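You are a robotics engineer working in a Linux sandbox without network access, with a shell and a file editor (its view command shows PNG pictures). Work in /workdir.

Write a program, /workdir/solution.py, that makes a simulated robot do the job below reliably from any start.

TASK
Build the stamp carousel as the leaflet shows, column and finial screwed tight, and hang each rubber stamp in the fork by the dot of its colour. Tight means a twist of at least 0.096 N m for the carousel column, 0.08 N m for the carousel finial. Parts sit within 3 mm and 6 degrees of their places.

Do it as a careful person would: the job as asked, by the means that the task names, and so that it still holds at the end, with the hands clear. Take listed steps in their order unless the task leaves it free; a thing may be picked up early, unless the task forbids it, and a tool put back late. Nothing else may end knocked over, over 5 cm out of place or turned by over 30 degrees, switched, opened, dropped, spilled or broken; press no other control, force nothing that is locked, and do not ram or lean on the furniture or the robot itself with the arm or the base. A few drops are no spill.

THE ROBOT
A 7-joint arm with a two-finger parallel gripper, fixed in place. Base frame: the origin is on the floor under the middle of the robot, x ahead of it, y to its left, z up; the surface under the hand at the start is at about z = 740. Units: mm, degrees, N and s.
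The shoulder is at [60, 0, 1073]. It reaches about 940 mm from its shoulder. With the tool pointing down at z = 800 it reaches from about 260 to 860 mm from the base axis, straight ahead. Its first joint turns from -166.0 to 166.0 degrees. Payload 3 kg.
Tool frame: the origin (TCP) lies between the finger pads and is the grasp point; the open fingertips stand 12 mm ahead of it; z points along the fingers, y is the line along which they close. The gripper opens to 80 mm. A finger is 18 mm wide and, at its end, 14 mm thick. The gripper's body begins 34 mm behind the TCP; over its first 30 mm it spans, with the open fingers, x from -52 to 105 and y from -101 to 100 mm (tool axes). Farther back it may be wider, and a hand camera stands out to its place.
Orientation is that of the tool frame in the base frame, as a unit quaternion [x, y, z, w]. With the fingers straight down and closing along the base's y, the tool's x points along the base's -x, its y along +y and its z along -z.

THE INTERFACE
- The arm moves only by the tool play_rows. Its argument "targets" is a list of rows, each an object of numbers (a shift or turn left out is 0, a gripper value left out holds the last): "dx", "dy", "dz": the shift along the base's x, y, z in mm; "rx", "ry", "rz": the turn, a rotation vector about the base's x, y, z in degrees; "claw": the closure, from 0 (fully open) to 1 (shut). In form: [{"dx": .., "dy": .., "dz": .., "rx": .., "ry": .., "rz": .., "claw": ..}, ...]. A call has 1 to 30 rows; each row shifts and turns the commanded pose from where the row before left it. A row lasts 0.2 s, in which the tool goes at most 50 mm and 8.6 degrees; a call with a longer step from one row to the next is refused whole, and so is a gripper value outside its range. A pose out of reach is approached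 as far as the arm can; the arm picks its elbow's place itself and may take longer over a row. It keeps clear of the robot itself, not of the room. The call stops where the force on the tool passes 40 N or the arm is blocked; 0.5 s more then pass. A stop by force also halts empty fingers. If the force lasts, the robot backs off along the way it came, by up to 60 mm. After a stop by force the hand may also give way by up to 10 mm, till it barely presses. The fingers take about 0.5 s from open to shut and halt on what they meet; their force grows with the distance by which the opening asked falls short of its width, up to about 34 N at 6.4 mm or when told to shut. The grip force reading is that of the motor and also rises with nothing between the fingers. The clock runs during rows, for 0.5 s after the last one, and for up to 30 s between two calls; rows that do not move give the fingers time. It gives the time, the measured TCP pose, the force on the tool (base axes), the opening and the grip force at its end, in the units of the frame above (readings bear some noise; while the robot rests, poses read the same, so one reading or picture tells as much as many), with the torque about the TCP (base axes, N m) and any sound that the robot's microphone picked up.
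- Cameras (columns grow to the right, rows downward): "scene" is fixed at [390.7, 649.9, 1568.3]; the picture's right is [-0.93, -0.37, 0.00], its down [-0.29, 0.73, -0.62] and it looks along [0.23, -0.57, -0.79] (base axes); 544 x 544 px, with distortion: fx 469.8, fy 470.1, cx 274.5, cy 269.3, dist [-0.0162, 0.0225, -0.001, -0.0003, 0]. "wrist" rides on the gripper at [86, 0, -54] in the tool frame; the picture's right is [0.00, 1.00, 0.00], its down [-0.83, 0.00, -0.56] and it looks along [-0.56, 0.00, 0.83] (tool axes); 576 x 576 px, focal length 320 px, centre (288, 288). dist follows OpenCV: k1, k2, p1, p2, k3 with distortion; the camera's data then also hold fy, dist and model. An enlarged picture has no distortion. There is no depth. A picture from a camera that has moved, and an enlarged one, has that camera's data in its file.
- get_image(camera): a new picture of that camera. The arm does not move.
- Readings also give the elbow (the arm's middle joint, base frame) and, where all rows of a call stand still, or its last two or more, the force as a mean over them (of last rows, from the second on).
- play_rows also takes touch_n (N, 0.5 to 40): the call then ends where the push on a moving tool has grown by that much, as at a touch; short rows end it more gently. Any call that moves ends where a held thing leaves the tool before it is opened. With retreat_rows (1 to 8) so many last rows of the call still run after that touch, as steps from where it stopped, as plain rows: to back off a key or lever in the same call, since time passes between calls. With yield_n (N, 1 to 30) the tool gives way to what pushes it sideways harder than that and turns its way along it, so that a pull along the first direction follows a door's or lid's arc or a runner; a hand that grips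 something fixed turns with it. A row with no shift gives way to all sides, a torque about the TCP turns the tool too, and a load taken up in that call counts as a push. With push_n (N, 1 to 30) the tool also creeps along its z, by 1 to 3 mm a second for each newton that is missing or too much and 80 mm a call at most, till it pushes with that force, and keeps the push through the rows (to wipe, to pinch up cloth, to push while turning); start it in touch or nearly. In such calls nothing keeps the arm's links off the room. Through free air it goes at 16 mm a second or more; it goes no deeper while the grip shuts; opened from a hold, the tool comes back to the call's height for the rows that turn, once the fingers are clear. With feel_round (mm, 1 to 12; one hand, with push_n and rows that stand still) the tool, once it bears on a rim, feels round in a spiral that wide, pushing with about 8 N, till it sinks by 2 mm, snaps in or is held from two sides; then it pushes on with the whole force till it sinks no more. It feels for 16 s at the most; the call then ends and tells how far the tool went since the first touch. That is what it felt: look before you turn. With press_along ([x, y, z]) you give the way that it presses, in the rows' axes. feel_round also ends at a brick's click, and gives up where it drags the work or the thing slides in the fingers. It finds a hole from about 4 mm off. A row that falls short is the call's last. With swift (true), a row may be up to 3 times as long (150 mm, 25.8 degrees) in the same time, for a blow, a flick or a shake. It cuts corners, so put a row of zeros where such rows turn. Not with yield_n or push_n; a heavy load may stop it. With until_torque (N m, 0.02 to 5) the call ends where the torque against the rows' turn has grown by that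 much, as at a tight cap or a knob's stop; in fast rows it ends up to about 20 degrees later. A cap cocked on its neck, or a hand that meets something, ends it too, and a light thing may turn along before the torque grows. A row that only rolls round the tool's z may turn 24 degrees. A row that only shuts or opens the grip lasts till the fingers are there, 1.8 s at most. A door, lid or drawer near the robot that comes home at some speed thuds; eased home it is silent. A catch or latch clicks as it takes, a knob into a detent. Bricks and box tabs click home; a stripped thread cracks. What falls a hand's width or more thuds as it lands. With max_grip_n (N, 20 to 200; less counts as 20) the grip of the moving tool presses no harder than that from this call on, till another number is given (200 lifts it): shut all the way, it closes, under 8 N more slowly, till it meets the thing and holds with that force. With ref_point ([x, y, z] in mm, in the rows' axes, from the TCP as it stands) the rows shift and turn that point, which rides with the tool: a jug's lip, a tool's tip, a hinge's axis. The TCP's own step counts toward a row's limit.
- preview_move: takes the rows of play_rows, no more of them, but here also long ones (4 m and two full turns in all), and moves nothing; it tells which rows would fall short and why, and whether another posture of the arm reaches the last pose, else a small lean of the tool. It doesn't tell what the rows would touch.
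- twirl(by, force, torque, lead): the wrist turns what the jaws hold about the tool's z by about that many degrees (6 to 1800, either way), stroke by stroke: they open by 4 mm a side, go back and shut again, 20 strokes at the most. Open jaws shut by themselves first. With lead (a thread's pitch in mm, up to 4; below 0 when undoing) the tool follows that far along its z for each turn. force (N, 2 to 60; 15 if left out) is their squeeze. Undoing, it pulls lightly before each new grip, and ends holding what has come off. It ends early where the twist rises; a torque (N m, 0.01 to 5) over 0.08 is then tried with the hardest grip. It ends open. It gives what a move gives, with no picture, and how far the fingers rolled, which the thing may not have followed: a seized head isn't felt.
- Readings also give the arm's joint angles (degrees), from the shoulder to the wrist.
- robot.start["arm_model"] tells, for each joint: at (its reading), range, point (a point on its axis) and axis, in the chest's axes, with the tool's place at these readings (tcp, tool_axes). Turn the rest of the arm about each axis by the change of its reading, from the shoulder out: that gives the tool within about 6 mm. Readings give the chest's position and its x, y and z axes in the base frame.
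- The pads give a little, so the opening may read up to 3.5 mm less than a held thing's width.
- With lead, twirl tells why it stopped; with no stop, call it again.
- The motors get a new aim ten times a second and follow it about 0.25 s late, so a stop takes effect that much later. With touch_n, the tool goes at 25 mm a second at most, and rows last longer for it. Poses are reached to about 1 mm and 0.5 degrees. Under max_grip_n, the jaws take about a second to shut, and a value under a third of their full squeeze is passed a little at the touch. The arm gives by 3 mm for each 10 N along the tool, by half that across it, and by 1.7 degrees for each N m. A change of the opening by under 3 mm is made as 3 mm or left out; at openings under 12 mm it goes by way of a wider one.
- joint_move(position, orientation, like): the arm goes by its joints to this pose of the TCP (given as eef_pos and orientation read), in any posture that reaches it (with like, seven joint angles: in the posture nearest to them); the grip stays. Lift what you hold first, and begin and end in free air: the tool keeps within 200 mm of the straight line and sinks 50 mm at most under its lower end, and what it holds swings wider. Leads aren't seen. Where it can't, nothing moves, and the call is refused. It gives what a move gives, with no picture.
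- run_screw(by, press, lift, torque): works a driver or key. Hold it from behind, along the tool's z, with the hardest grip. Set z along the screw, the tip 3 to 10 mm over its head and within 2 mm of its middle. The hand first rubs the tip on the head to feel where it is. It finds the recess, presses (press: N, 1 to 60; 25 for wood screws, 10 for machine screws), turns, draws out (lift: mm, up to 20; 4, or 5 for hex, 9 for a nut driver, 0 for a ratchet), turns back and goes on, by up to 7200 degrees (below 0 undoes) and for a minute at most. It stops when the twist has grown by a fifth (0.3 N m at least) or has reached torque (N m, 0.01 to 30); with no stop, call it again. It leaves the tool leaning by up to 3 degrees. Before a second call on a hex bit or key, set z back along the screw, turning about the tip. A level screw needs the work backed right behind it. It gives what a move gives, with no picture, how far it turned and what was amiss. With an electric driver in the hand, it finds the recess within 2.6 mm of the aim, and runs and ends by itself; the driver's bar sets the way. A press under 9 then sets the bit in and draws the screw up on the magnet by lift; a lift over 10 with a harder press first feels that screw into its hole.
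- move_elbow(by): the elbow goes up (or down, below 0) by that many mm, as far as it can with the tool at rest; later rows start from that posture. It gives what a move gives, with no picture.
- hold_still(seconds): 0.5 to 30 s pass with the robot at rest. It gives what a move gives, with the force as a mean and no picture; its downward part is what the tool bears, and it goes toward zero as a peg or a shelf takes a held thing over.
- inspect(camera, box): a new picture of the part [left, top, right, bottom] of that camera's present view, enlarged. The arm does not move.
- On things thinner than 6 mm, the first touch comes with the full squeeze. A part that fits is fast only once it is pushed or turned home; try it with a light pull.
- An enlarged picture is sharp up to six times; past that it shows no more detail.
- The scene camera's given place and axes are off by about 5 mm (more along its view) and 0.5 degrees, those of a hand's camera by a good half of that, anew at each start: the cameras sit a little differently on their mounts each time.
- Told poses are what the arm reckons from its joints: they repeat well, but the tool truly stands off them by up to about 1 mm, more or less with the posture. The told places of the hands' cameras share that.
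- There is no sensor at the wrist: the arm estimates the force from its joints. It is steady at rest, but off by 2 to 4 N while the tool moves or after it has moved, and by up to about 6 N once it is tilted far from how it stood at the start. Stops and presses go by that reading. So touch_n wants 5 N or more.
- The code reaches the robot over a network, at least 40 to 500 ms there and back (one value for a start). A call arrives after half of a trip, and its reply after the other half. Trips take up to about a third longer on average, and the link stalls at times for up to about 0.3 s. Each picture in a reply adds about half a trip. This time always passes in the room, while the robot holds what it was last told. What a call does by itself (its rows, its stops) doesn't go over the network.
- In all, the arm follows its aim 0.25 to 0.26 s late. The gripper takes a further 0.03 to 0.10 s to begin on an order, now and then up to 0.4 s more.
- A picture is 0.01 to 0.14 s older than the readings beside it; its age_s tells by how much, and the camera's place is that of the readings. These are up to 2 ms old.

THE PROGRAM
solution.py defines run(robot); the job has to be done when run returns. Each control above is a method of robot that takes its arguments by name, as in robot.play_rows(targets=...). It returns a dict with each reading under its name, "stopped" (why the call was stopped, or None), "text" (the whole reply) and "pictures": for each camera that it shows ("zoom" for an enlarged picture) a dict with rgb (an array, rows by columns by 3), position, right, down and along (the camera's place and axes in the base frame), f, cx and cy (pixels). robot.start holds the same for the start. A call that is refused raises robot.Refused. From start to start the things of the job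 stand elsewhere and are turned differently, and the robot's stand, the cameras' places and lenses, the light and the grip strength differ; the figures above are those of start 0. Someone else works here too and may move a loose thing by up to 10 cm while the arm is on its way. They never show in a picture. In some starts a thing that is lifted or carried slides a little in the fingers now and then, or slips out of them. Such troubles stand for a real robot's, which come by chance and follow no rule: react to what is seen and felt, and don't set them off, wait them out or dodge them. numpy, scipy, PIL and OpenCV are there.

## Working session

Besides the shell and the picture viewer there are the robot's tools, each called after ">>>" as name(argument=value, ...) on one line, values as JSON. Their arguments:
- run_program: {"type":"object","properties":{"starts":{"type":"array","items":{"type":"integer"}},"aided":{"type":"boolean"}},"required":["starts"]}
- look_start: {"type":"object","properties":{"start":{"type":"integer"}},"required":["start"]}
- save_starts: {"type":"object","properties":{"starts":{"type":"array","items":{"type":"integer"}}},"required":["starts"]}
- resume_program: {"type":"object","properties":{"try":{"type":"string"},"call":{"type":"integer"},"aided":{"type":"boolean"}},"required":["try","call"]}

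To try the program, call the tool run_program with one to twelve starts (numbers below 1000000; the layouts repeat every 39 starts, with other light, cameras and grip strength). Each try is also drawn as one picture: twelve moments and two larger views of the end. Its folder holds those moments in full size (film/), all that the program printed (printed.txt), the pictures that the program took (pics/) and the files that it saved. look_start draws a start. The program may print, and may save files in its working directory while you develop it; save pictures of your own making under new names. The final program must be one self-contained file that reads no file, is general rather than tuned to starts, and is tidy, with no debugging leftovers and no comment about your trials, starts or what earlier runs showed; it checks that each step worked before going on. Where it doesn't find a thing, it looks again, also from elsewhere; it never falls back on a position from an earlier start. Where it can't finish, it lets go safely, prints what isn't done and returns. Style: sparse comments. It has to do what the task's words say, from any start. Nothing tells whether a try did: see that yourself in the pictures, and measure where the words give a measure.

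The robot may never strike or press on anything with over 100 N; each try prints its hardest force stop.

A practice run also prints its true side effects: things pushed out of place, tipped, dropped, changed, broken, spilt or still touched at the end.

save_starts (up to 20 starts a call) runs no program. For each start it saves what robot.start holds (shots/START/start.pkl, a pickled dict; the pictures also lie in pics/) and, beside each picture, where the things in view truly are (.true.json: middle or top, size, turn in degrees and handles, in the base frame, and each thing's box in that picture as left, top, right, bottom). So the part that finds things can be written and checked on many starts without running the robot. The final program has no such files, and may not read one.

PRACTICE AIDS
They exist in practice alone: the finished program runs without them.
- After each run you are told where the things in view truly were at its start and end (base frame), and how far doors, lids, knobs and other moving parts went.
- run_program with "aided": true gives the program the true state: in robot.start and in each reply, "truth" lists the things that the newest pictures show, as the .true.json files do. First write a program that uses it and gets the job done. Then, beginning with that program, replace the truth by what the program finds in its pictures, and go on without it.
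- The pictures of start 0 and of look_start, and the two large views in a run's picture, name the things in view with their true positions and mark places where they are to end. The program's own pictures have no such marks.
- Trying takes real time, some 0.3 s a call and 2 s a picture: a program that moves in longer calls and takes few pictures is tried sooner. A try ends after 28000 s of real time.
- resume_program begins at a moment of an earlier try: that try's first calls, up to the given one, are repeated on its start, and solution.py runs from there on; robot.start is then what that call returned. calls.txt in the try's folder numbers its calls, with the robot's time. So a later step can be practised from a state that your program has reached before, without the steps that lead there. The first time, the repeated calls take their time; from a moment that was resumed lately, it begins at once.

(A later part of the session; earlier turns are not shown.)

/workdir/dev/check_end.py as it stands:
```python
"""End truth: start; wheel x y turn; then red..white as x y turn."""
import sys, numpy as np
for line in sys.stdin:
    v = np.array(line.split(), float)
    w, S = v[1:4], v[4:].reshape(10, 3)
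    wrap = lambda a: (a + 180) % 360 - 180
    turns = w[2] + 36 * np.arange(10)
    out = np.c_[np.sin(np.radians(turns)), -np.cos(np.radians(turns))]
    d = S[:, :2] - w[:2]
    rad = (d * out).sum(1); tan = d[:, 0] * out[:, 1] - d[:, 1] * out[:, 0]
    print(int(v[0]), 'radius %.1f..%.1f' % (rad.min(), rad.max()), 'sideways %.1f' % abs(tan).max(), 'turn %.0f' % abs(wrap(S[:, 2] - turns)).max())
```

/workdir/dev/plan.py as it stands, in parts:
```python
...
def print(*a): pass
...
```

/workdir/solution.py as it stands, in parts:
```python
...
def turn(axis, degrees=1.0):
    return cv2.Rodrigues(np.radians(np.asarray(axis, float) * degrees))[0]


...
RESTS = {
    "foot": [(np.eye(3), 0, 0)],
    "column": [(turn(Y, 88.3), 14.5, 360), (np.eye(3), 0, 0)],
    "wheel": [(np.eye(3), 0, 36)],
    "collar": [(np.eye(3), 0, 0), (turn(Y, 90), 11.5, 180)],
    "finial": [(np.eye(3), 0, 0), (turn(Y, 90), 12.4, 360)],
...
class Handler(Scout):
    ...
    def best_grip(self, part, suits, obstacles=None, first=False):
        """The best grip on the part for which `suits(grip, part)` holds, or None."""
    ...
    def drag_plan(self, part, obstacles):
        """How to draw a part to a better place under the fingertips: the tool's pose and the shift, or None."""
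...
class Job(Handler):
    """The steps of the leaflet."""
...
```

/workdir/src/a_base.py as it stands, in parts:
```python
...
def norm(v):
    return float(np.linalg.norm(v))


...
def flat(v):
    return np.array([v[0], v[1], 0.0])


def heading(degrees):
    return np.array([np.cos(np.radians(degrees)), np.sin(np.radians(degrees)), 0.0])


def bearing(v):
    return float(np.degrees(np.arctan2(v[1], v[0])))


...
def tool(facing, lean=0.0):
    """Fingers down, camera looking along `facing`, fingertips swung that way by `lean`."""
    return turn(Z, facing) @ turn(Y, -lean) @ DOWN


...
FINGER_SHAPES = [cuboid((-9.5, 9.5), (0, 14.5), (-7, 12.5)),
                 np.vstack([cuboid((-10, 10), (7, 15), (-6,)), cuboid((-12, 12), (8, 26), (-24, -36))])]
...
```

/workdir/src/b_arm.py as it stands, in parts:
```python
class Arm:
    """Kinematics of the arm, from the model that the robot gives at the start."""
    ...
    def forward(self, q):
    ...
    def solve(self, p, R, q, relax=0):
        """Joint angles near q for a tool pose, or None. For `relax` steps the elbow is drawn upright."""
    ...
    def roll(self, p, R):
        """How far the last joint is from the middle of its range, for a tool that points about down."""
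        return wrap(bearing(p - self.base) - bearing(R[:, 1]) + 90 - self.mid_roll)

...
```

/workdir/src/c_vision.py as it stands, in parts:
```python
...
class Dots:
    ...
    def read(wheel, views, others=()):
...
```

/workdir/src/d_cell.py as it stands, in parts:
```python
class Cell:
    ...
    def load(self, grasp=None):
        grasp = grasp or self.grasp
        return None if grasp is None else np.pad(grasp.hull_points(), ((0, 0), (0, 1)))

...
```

```bash
cd /workdir && cat src/f_job.py
```

```text
class Job(Handler):
    """The steps of the leaflet."""
    FIRST_STAMPS = ("black", "white", "red", "orange", "yellow")

    def __init__(self, robot):
        super().__init__(robot)
        self.home = self.hand.aim
        self.kit = [self.column, self.wheel, self.collar, self.finial, *self.stamps]
        self.undone = {part.name for part in self.kit}

    @property
    def hung(self):
        return [stamp for stamp in self.stamps if stamp.fitted]

    @property
    def has_time(self):
        return self.hand.reply["time_s"] < TIME_LIMIT

    # The stand

    def measure_fitted(self, part):
        """Looks at a part on the stand. One that is no longer there counts as lost."""
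        seen = self.look_at(part, 5, 3) or self.look_at(part, 10, 6)
        if not seen:
            part.forget()
            raise Trouble(f"the {part.name} did not stay on the stand")
        if not seen.plumb:
            part.p, part.R, part.fitted = seen.p, seen.R, False
            raise Trouble(f"the {part.name} sits askew on its pin")
        return seen

    def mounting(self, part, grasp, first=False):
        """The best attitude in which to bring a part on to the stand with this grasp, or None."""
        obstacles, load, best = self.others(part, *self.assembly), self.load(grasp), (-np.inf, None)
        for yaw in range(0, 360, 12):
            p, R = self.carrying(self.seat(part)[0], turn(Z, yaw), grasp)
            merit = None if R[2, 2] > -0.5 else self.workable(p, R, 75 * Z, 40, obstacles, load, self.assembly)
            if merit is not None:
                merit -= abs(wrap(bearing(R[:, 1]) + 90 - self.front)) / 40
                if part.kind == "wheel":
                    merit -= abs(wrap(yaw + self.dots.angles[self.FIRST_STAMPS[0]] - self.front)) / 15
                best = max(best, (merit, yaw), key=lambda item: item[0])
                if first:
                    break
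        return None if best[1] is None else turn(Z, best[1])

    def suits_mounting(self, grip, part, quick=False):
        if quick:
            return grip.lean <= 0 if part.upright else grip.spin == 0 and grip.lean < -30
        return self.mounting(part, grip.grasp(part), first=True) is not None

    def mount(self, part, least_depth):
        """Fetches a part and leaves it resting on its pin, at least `least_depth` below the pin's top."""
        if part in (self.column, self.wheel):
            self.clear_round_stand()
        self.fetch(part, self.suits_mounting)
        hand, R = self.hand, self.mounting(part, self.grasp)
        if R is None:
            raise Trouble(f"the {part.name} cannot be brought on as it is held")
        try:
            self.travel(*self.carrying(self.seat(part)[1] + 25 * Z, R))
            self.measure_grasp()
            if self.wheel.fitted:
                self.measure_wheel(part, 8)
            elif part is self.column and settle(self.foot.at(self.foot.p), [hand.picture()], 3, others=[part])[0] < 0.3:
                raise Trouble("the foot has been moved")
            self.lower(part, R, least_depth)
        except Trouble:
            seat, pin = self.seat(part)
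            if norm(flat(hand.p - pin)) < 15:
                hand.shift((pin[2] - seat[2] + 30) * Z, 30)
                if not self.held:  # it may have fallen into place
                    part.p, part.R, part.fitted = seat, R, True
            raise
        self.let_go()
        seat, _ = self.seat(part)
        part.p, part.R, part.fitted = flat(seat) + max(part.p[2], seat[2]) * Z, R, True

    def on_its_pin(self, part):
        """Whether a part stands on the stand's axis, where one that is nowhere else may well be."""
        if self.foot.p is None:
            return False
        if part.p is None:
            part.p, part.R = self.seat(part)[0], np.eye(3)
        if part is self.column and part.plumb and part.p[2] > self.table + BOSS_TOP - 5:  # so the foot is under it
            self.centre_stand(part)
        return part.plumb and norm(flat(part.p - self.foot.p)) < 6

    def put_on(self, part, least_depth):
        below = {self.collar: self.wheel, self.finial: self.collar}.get(part)
        if below and not below.fitted:
            self.fit_slipped_on(below)
        if not (part.fitted or self.on_its_pin(part)):
            self.find_stand()
            if not self.on_its_pin(part):
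                self.mount(part, least_depth)
        part.fitted = True

    def lower(self, part, R, least_depth):
        hand, (seat, pin) = self.hand, self.seat(part)
        self.check(hand.line(*self.carrying(pin + 4 * Z, R), 30))
        self.measure_grasp()
        self.check(hand.line(*self.carrying(pin + 3 * Z, R), 10))
        hand.line(*self.carrying(seat - 6 * Z, R), 8, touch_n=7)
        for options in ({}, {"feel_round": 4}, None):
            self.measure_grasp()
            print("   mount", part.name, part.p - pin, hand.force, (hand.stopped or "")[:60])  #D
            if part.p[2] < seat[2] - 4:
                break
            if pin[2] - part.p[2] >= least_depth and norm(flat(part.p - pin)) < 3:
                return
            if options is not None:
                hand.call("play_rows", targets=[{}] * 10, push_n=9, press_along=[0, 0, -1], **options)
        raise Trouble(f"the {part.name} does not go on its pin")

    def screw_down(self, part, pitch):
        hand, (height, diameter) = self.hand, GRIPS[part.kind]
        seen = self.measure_fitted(part)
        self.centre_stand(seen)
        spot, R = seen.world((height + 5) * Z), tool(self.front + 180 + 120)
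        self.travel(spot + 45 * Z, R, diameter + 18)
        tight, gripped = False, hand.line(spot, R, 25, touch_n=12) and hand.shut_on(diameter)
        if gripped:
            hand.line(flat(self.foot.p) + spot[2] * Z, R, 10)
            tight = self.twirl_home(pitch) and self.tighten(self.seat(part)[0] + (height + 7) * Z, diameter)
        hand.jaws(diameter + 18)
        self.check(hand.shift(60 * Z, 60))
        if not gripped:
            part.forget()
            raise Trouble(f"the fingers did not close on the {part.name}")
        seat, _ = self.seat(part)
        part.p = seat if tight else (seat + seen.p) / 2
        seen = self.measure_fitted(part)
        self.centre_stand(seen)
        if not tight or seen.p[2] - seat[2] > 1.5:
            part.p = seen.p
            raise Trouble(f"the {part.name} is not screwed home")

    def twirl_home(self, pitch):
        """Twirls a part down its thread. Returns whether it then bears the twist that counts as tight."""
        hand = self.hand
        for _ in range(6):
            hand.call("twirl", by=1500, force=15, torque=0.06, lead=pitch)
            print("   twirl", hand.p, hand.q[6], hand.stopped, hand.reply.get("fingers rolled"))  #D
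            if hand.stopped:
                hand.call("twirl", by=45, force=15, torque=0.1, lead=pitch)
                print("   proof", hand.p, hand.q[6], hand.stopped, hand.reply.get("fingers rolled"))  #D
                return "twist" in (hand.stopped or "")
        return False

    def tighten(self, spot, diameter):
        """Turns on to the thread's end, where the pads slip; a push makes the foot hold. Returns whether it did."""
        hand = self.hand
        back = min(hand.q[6] + 120, 160)
        if not (hand.line(spot, turn(Z, back) @ hand.aim[1]) and hand.shut_on(diameter)):
            return False
        push, roll = float(np.clip(hand.reply["finger_force"] / 3, 6, 13)), hand.q[6]
        hand.call("play_rows", targets=[{}] * 4, push_n=push)
        hand.call("play_rows", targets=[{"rz": -2.5}] * 18, push_n=push)
        print("   press", hand.p, hand.q[6] - roll, hand.width, (hand.stopped or "")[:60])  #D
        return not hand.stopped and hand.q[6] - roll > 35

    def fit_screwed(self, part, least_depth, pitch):
        self.put_on(part, least_depth)
        self.screw_down(part, pitch)

    def fit_slipped_on(self, part):
        seat, pin = self.seat(part)
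        self.put_on(part, pin[2] - seat[2] - 2.5)
        seen = self.measure_fitted(part)
        self.centre_stand(seen)
        high = seen.p[2] - self.seat(part)[0][2]
        if high > 2.5:
            self.travel(2 * seen.middle - seen.p + 60 * Z, tool(self.front + 180), 15)
            self.hand.shift(-(50 + high) * Z, 20, touch_n=10)
            self.hand.shift(70 * Z, 60)
            raise Trouble(f"the {part.name} had not slid all the way down")

    def out_of_the_way(self, part):
        """Whether a part will be in sight and easy to pick up with the wheel on."""
        distance = np.inf if part.p is None else norm(flat(part.middle - self.foot.p))
        wheels = [self.wheel.at(self.seat(self.wheel)[0] - drop * Z, np.eye(3)) for drop in (-25, -12, 0, 20, 42)]
        obstacles = self.others(part, self.wheel) + wheels
        return distance > 260 or (distance > 150 and self.best_grip(part, plain_grip, obstacles, first=True))

    def clear_round_stand(self):
        """Moves away whatever the next part of the stand would hide or shut in."""
        def may_stay(part):
            columns = [self.column.at(self.foot.p + v, np.eye(3)) for v in ring(8, BOSS_TOP, 4)]
            return self.out_of_the_way(part) or (not self.column.fitted and self.best_grip(
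                part, plain_grip, self.others(*self.loose) + columns, first=True))

        for part in 4 * [*self.stamps, self.collar, self.finial]:
            if not may_stay(part):
                self.sight(part)
                if not may_stay(part):
                    self.free_up(part, self.out_of_the_way)

    # The stamps

    def off_front(self, stamp):
        return wrap(bearing(self.fork(stamp)[1][:, 1]) - self.front)

    def fit_wheel(self, views, wide):
        """Brings the assembly into line with the mounted wheel as it is seen. Returns whether it was."""
        trial = self.wheel.at(self.wheel.p)
        above = [other for other in (self.collar, self.finial, *self.stamps) if other.fitted or other is self.held]
        if wide:
            seek(trial, views, 8, 2, [turn(Z, yaw) for yaw in range(-18, 19, 2)], others=above)
        adjust([(trial, views)], [2, 2, 1, 1, 1, 8], [3, 2, 1.5, 1, 0.7, 0.6, 0.6], others=above)
        edge, _ = agreement(trial, views, above)
        print("   wheel", round(edge, 2), trial.p - self.wheel.p, rotvec(trial.R @ self.wheel.R.T), trial.R[:, 2])  #D
        if edge > 0.55:
            self.dots.align(trial, views, above)
            self.centre_stand(trial)
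        return edge > 0.55

    def measure_wheel(self, part, span=3):
        """Finds the mounted wheel in a picture that also shows the given part."""
        if self.held:
            self.check()
            self.track()
        view = self.hand.close_up(np.vstack([self.wheel.world(ring(DOT_RADIUS + 6, PLATE)), part.hull_points()]), 5)
        if self.held and part.kind == "stamp":
            self.measure_grasp(view)
        if not (self.fit_wheel([view], span > 3) or self.fit_wheel([view], True)):
            raise Trouble("the wheel is not where it was")
        return view

    def suits_hanging(self, grip, stamp, quick=False):
        spin = abs(grip.spin) if stamp.label_known else min(abs(grip.spin), 180 - abs(grip.spin))
        return stamp.upright and spin <= 30 and -15 < grip.lean <= 0

    def hang_pose(self, stamp, radius, lift):
        return self.carrying(*self.fork(stamp, radius, lift))

    def take_as_hung(self, stamp):
        (stamp.p, stamp.R), stamp.fitted = self.fork(stamp), True

    def bring_in(self, stamp, following):
        """Fetches a stamp and slides it into its fork, then turns the wheel by it for the one that follows."""
        hand = self.hand
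        self.fetch(stamp, self.suits_hanging)
        self.travel(*self.hang_pose(stamp, 145, LIFT))
        for radius in (145, 120):
            self.measure_wheel(stamp, 8 if radius > 130 else 3)
            if norm(self.hang_pose(stamp, radius, LIFT)[0] - hand.p) > 25:
                self.travel(*self.hang_pose(stamp, 145, LIFT))
            if not self.arm.rolls_freely(hand.aim, self.hang_pose(stamp, SEAT_RADIUS, 0)):
                raise Trouble(f"the {stamp.colour} fork is turned away")
            self.check(hand.line(*self.hang_pose(stamp, 120 if radius > 130 else 114, LIFT), 30))
        here = self.off_front(stamp)
        there = np.clip(here + wrap(HANDY - self.off_front(following)), *TURN_RANGE) if following else here
        self.seat_stamp(stamp, there - here)

    def seat_stamp(self, stamp, angle, lift=LIFT):
        """Moves the held stamp to the end of its fork and leaves it there, having turned the wheel by `angle`."""
        hand = self.hand
        try:
            self.check(hand.line(*self.hang_pose(stamp, SEAT_RADIUS + 0.7 * lift, lift), 20, touch_n=8))
            if abs(angle) > 3:
                self.check(hand.orbit(self.wheel.p, angle))
                self.centre_stand(self.wheel.at(self.wheel.p, turn(Z, angle) @ self.wheel.R))
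            self.measure_grasp()
            self.check(hand.line(*self.hang_pose(stamp, SEAT_RADIUS, 0.55 * lift), 15))
            self.check(hand.line(*self.hang_pose(stamp, SEAT_RADIUS, 0.2), 10))
        except Trouble:
            outward = flat(hand.p - self.wheel.p)
            if self.held and norm(outward) > 94:
                hand.shift(55 * unit(outward), 25, touch_n=15)
                raise
            if self.held:
                hand.shift(min(self.hang_pose(stamp, SEAT_RADIUS, 0)[0][2] - hand.p[2], 0) * Z, 10, touch_n=7)
                self.let_go(50)
            else:  # it may have fallen into its fork
                hand.shift(50 * Z, 60)
            self.take_as_hung(stamp)
            raise
        self.let_go(50)
        self.take_as_hung(stamp)

    def find_hung(self, stamp):
        """The pose of a stamp in its fork, seen from where its block shows under the rim. If not there, it is lost."""
        for sides in ((0, 14, -14, 28, -28), (18, -18, 32, -32)):
            outward = self.front + self.off_front(stamp)
            poses = ((self.wheel.p + radius * heading(outward + side) + height * Z, tool(outward + side + 180))
                     for radius, height in ((125, 48), (108, 64), (92, 72)) for side in sides)
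            if not self.reach_any(pose for pose in poses if self.arm.rolls_freely(pose)):
                raise NoWay(f"the {stamp.colour} fork cannot be looked at")
            view, best = self.measure_wheel(stamp, 8), (0.55, None)
            others = [self.wheel] + [other for other in self.hung if other is not stamp]
            for span, yaws in ((3, range(-12, 13, 4)), (21, range(-90, 90, 6))):
                trial = stamp.at(stamp.p)
                seek(trial, [view], span, 1.5, [turn(Z, yaw) for yaw in yaws], others=others)
                adjust([(trial, [view])], [3, 3, 0, 1.5, 1.5, 6], [3, 2, 1.5, 1, 0.7, 0.6], stamp.R, others)
                edge, colour = agreement(trial, [view], others)
                print("   hung", stamp.name, round(edge, 2), round(colour, 2), np.array(self.misfit(trial)), rotvec(stamp.R.T @ trial.R))  #D
                if edge > best[0] and colour > 0.05:
                    best = (edge + 0.02, trial)
            if best[1]:
                return best[1]
        stamp.forget()
        raise Trouble(f"the {stamp.name} is not in its fork")

    def misfit(self, seen):
        """How far a hung stamp is out from the end of its fork, and how far it is turned."""
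        p, R = self.fork(seen)
        return ((seen.world(KNOB_BASE * Z) - p) @ R)[1], norm(rotvec(R.T @ seen.R))

    def seat_again(self, stamp, seen, angle=0.0):
        """Takes hold of a hung stamp, turns the wheel by it and seats it anew. Returns False if there is no grip."""
        lift = LIFT if angle or self.misfit(seen)[0] > 5 else 2.0
        seen = seen.at(seen.p, turn(Z, bearing(seen.R[:, 0])))
        for grip in (Grip(spin, 0) for spin in (0, 15, -15, 30, -30)):
            poses = [grip.pose(seen), grip.pose(stamp)]
            if self.arm.rolls_freely(*poses) and all(
                    self.workable(*pose, 50 * Z, 34, self.others(*self.assembly)) is not None for pose in poses):
                self.travel(poses[0][0] + 50 * Z, poses[0][1], 34)
                stamp.p, stamp.R = seen.p, seen.R
                self.close_on(stamp, grip, 50 * Z)
                stamp.fitted = False
                self.hand.shift(lift * Z, 15)
                self.seat_stamp(stamp, angle, lift)
                return True
        return False

    def touch_up(self, stamp):
        """Looks at a hung stamp and puts it straight if need be."""
        for _ in range(4):
            with contextlib.suppress(NoWay):
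                seen = self.find_hung(stamp)
                out, turned = self.misfit(seen)
                if out < 2.4 and turned < 4.3:
                    return
                if self.seat_again(stamp, seen):
                    continue
            self.bring_round(stamp)
        raise Trouble(f"the {stamp.name} is not well seated")

    def bring_round(self, stamp):
        """Turns the wheel, by stamps that hang in it, till this stamp's fork is on the near side."""
        low, high = TURN_RANGE
        for _ in range(3):
            off = self.off_front(stamp)
            turns = [(end - self.off_front(other), other) for other in self.hung for end in range(low, high + 1, 5)
                     if low - 10 < self.off_front(other) < high + 15]
            if low - 5 < off < high + 10 or not turns:
                return
            angle, handle = min(turns, key=lambda item: abs(wrap(off + item[0] - HANDY)) + abs(item[0]) / 10)
            if abs(angle) > 10 and self.seat_again(handle, self.find_hung(handle), angle):
                self.touch_up(handle)

    def hang(self, stamp, following=None):
        if stamp.p is None:  # not to be found on the table
            self.take_as_hung(stamp)
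        if not stamp.fitted:
            self.bring_round(stamp)
            self.bring_in(stamp, following)
        self.touch_up(stamp)

    def hang_all(self, first, later):
        waiting = list(first)
        while waiting:
            stamp = min(waiting, key=lambda other: abs(wrap(self.off_front(other) - HANDY)))
            waiting.remove(stamp)
            following = min(waiting or later, default=None,
                            key=lambda other: abs(wrap(self.off_front(other) - self.off_front(stamp) - 5)))
            self.attempt(stamp, self.hang, following)

    def review(self):
        """Goes round the wheel and sees to every stamp. Returns whether all were found as they should be."""
        def roll(stamp):
            return self.arm.roll(*Grip(0, 0).pose(stamp.at(*self.fork(stamp))))

        handled = self.handled
        for stamp in sorted(self.stamps, key=roll):
            self.attempt(stamp, self.hang)
        return self.handled == handled

    # The whole job

    def persist(self, step, *arguments):
        """Tries a step several times. Returns whether it worked."""
        for count in range(8):
            if not self.has_time:
                break
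            try:
                if count:
                    self.hand.unwind()
                if self.held:
                    self.release()
                if count and self.wheel.fitted and self.collar.fitted:
                    self.find_stand()
                self.find_lost()
                step(*arguments)
                return True
            except Exception as trouble:
                print("Trying again:", trouble)
                if not isinstance(trouble, Trouble): import traceback; print(traceback.format_exc())  #D
        return False

    def attempt(self, part, step, *arguments):
        print(f"   == {part.name} at", self.hand.reply["time_s"])  #D
        if self.has_time:
            self.undone.add(part.name)
        if self.persist(step, part, *arguments):
            self.undone.remove(part.name)
        return part.name not in self.undone

    def build(self):
        if not (self.persist(self.first_look)
                and self.attempt(self.column, self.fit_screwed, 5, 1.25)
                and self.attempt(self.wheel, self.fit_slipped_on)
                and self.attempt(self.collar, self.fit_slipped_on)
                and self.attempt(self.finial, self.fit_screwed, 2, 1.0)):
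            return
        first = [stamp for stamp in self.stamps if stamp.colour in self.FIRST_STAMPS]
        later = [stamp for stamp in self.stamps if stamp not in first]
        self.hang_all(first, later)
        self.hang_all(later, [])
        for _ in range(6):
            if self.review():
                return

    def withdraw(self):
        try:
            if self.held:
                self.release()
            self.travel(*self.home)
        except Trouble:
            if not self.held:
                self.hand.shift(80 * Z)


def run(robot):
    job = Job(robot)
    job.build()
    job.withdraw()
    undone = [part.name for part in job.kit if part.name in job.undone or not part.fitted]
    print("Not done: " + ", ".join(undone) if undone else "The carousel is built and all stamps hang.")
```

```bash
cd /workdir && export OMP_NUM_THREADS=1 && cat > /tmp/reach.py <<'E'
exec(open('dev/load.py').read())
from scipy.optimize import minimize
st=pickle.load(open('shots/161/start.pkl','rb'))
arm=Arm(st); print('shoulder',arm.points[:2],'base',arm.base); print(np.array(st['arm_model']['range']))
fin=np.array([667,708,740.]); print('radius',norm(flat(fin-arm.base)), 'start radius', norm(flat(np.array([650,616,0])-arm.base)))
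az=bearing(fin-arm.base)
# farthest TCP radius at given heights, by lean and elbow limit
for low in (37,30,27):
  for z in (755,780):
    row=[]
    for lean in (-75,-60,-52,-45,-30,0,30,45,52,60,75):
        best=0
        for facing in (az,az+180):
            lo,hi=600,1000
            R=tool(facing,lean)
            def ok(r):
                p=arm.base+r*heading(az)+z*Z
                arm.low[3]=low
                q=arm.solve(p,R,[az,45,0,70,0,50,arm.mid_roll+arm.roll(p,R)],relax=8)
                return q is not None and abs(q[2])<60
            if not ok(lo): continue
            for _ in range(9):
                m=(lo+hi)/2
                if ok(m): lo=m
                else: hi=m
            best=max(best,lo)
        row.append(int(best))
    print(low,z,row)
E
python /tmp/reach.py
```

```text
shoulder [[  60.      0.09 1073.  ]
 [  60.      0.09 1073.  ]] base [60.    0.09  0.  ]
[[-164.  164.]
 [ -99.   99.]
 [-164.  164.]
 [   6.  174.]
 [-164.  164.]
 [ -33.  179.]
 [-209.  119.]]
radius 932.517238309298 start radius 852.9053826445229
37 755 [0, 0, 0, 624, 871, 795, 872, 623, 0, 0, 0]
37 780 [0, 0, 600, 627, 878, 799, 878, 627, 600, 0, 0]
30 755 [0, 0, 600, 626, 875, 798, 875, 626, 600, 0, 0]
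30 780 [0, 0, 603, 629, 881, 802, 881, 629, 603, 0, 0]
27 755 [0, 0, 600, 627, 875, 799, 875, 626, 600, 0, 0]
27 780 [0, 0, 603, 630, 881, 802, 882, 630, 603, 0, 0]
```

```bash
cd /workdir && export OMP_NUM_THREADS=1 && cat > /tmp/reach2.py <<'E'
exec(open('dev/load.py').read())
from scipy.optimize import minimize
st=pickle.load(open('shots/161/start.pkl','rb'))
arm=Arm(st)
for z in (752,760,778):
  for lo in (37,33,30,27):
    f=lambda v: arm.forward(np.array([0,v[0],0,v[1],0,v[2],0.]))
    r=minimize(lambda v:-f(v)[0][0]/100,[70,45,10],bounds=[(-93,93),(lo,168),(-27,173)],constraints=[{'type':'eq','fun':lambda v:(f(v)[0][2]-z)/100}],method='SLSQP')
    p,R,pts,_=f(r.x)
    tips=p+np.vstack([FINGER_SHAPES[0]])@R.T
    print(z,lo,'q',r.x,'radius %.0f'%(p[0]-60),'tool z',R[:,2],'lean %.0f'%np.degrees(np.arcsin(R[0,2])),'tip max radius %.0f'%(tips[:,0].max()-60),'wrist z %.0f'%pts[5][2])
E
python /tmp/reach2.py
```

```text
752 37 q [89.69 37.    6.36] radius 885 tool z [ 0.73  0.   -0.68] lean 47 tip max radius 901 wrist z 829
752 33 q [91.86 33.    8.07] radius 887 tool z [ 0.73  0.   -0.68] lean 47 tip max radius 903 wrist z 829
752 30 q [93.  30.2 10.9] radius 888 tool z [ 0.72  0.   -0.7 ] lean 46 tip max radius 903 wrist z 833
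752 27 q [93.  30.2 10.9] radius 888 tool z [ 0.72  0.   -0.7 ] lean 46 tip max radius 903 wrist z 833
760 37 q [89.16 37.    6.41] radius 888 tool z [ 0.74  0.   -0.68] lean 47 tip max radius 904 wrist z 835
760 33 q [91.34 33.    8.07] radius 890 tool z [ 0.74  0.   -0.67] lean 48 tip max radius 905 wrist z 835
760 30 q [92.96 30.    9.43] radius 891 tool z [ 0.74  0.   -0.67] lean 48 tip max radius 906 wrist z 835
760 27 q [93.   29.41 10.9 ] radius 891 tool z [ 0.73  0.   -0.69] lean 47 tip max radius 906 wrist z 838
778 37 q [87.97 37.    6.52] radius 894 tool z [ 0.75  0.   -0.66] lean 49 tip max radius 910 wrist z 849
778 33 q [90.19 33.    8.07] radius 896 tool z [ 0.75  0.   -0.66] lean 49 tip max radius 912 wrist z 848
778 30 q [91.81 30.    9.43] radius 897 tool z [ 0.75  0.   -0.66] lean 49 tip max radius 912 wrist z 848
778 27 q [93.   27.64 10.9 ] radius 897 tool z [ 0.75 -0.   -0.66] lean 48 tip max radius 913 wrist z 849
```

```bash
cd /workdir && export OMP_NUM_THREADS=1 && python dev/check_end.py <<'E'
156 660 101 48 722 47 49 743 93 84 732 144 120 694 177 156 644 182 -168 600 157 -132 580 110 -96 590 61 -60 628 27 -24 678 21 13
157 610 99 -168 593 179 -168 550 154 -133 530 108 -97 540 58 -60 578 25 -24 628 19 12 672 46 48 692 92 84 682 141 121 643 175 156
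158 610 250 -153 573 323 -153 538 288 -118 530 239 -83 552 193 -45 597 170 -10 647 177 27 683 213 63 692 263 99 669 308 135 623 331 171
159 658 204 57 728 159 58 741 209 93 722 257 129 680 284 165 630 281 -159 591 249 -123 577 200 -87 595 154 -51 638 126 -15 688 128 22
160 573 431 -139 519 492 -139 493 450 -104 498 400 -67 532 361 -31 581 351 6 627 370 41 653 414 77 648 464 114 614 501 149 565 512 -174
162 710 150 -166 689 228 -166 647 202 -131 629 155 -95 641 106 -58 680 74 -22 731 71 15 773 98 50 792 145 87 780 194 124 740 225 159
163 611 200 -158 581 275 -158 543 244 -124 530 195 -88 549 148 -51 591 121 -14 641 124 22 680 157 58 693 205 93 675 252 130 632 279 166
164 609 203 59 680 161 60 692 211 95 671 257 131 628 284 166 578 280 -157 540 246 -121 528 197 -86 547 150 -49 591 124 -12 642 128 23
165 611 -196 19 639 -275 20 680 -244 55 694 -195 91 677 -148 126 636 -119 162 586 -119 -162 545 -150 -125 530 -197 -89 547 -245 -53 587 -275 -17
166 610 200 -159 581 276 -159 542 245 -124 530 196 -88 548 149 -50 591 122 -14 640 125 22 679 157 58 692 206 94 675 253 130 631 279 166
167 610 250 -154 574 323 -154 538 289 -119 530 240 -83 551 194 -46 596 170 -9 646 178 26 682 212 62 692 262 98 670 307 134 624 330 170
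E
cat > /tmp/reach3.py <<'E'
import pickle,numpy as np
exec(open('/workdir/solution.py').read())
class Rb:
    start=pickle.load(open('/workdir/shots/161/start.pkl','rb'))
job=Job(Rb)
job.top=np.float32([[250,-900],[1200,-900],[1200,900],[250,900]])
def limit(part,R,h,test):
    out=0
    for r in range(850,1001,5):
        part.p,part.R=job.arm.base+r*heading(30)+740*Z+h*Z,R
        part.p=part.p-flat(part.middle-part.p)
        if test(part): out=r
        elif r>out+15 and out: break
    part.p=None
    return out
grip=lambda part: job.best_grip(part,any_grip,[],first=True)
drag=lambda part: job.drag_plan(part,[])
for part in (job.finial,job.collar,job.stamps[0],job.column,job.wheel):
    for i,(R,h,per) in enumerate(RESTS[part.kind]):
        yaws=(30,) if R[2,2]>.9 else (30,120,210)
        print(part.kind,i,[(limit(part,turn(Z,y)@R,h,grip),limit(part,turn(Z,y)@R,h,drag)) for y in yaws],flush=True)
E
timeout 550 python /tmp/reach3.py
```

```text
156 radius 80.5..83.9 sideways 1.5 turn 1
157 radius 80.5..83.4 sideways 2.1 turn 1
158 radius 80.7..83.0 sideways 1.7 turn 2
159 radius 80.4..83.2 sideways 1.5 turn 1
160 radius 80.4..82.2 sideways 1.4 turn 1
162 radius 80.8..82.7 sideways 1.5 turn 2
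163 radius 80.8..82.5 sideways 1.3 turn 2
164 radius 81.0..83.4 sideways 1.6 turn 1
165 radius 80.4..84.1 sideways 1.4 turn 1
166 radius 80.1..83.9 sideways 1.8 turn 1
167 radius 80.5..82.9 sideways 1.2 turn 1
finial 0 [(885, 895)]
finial 1 [(890, 900), (0, 895), (880, 885)]
collar 0 [(885, 890)]
collar 1 [(0, 895), (0, 895), (0, 895)]
stamp 0 [(900, 905)]
stamp 1 [(865, 870), (0, 895), (910, 915)]
stamp 2 [(0, 870), (0, 890), (910, 915)]
column 0 [(855, 910), (0, 895), (930, 880)]
column 1 [(915, 920)]
wheel 0 [(890, 970)]
```

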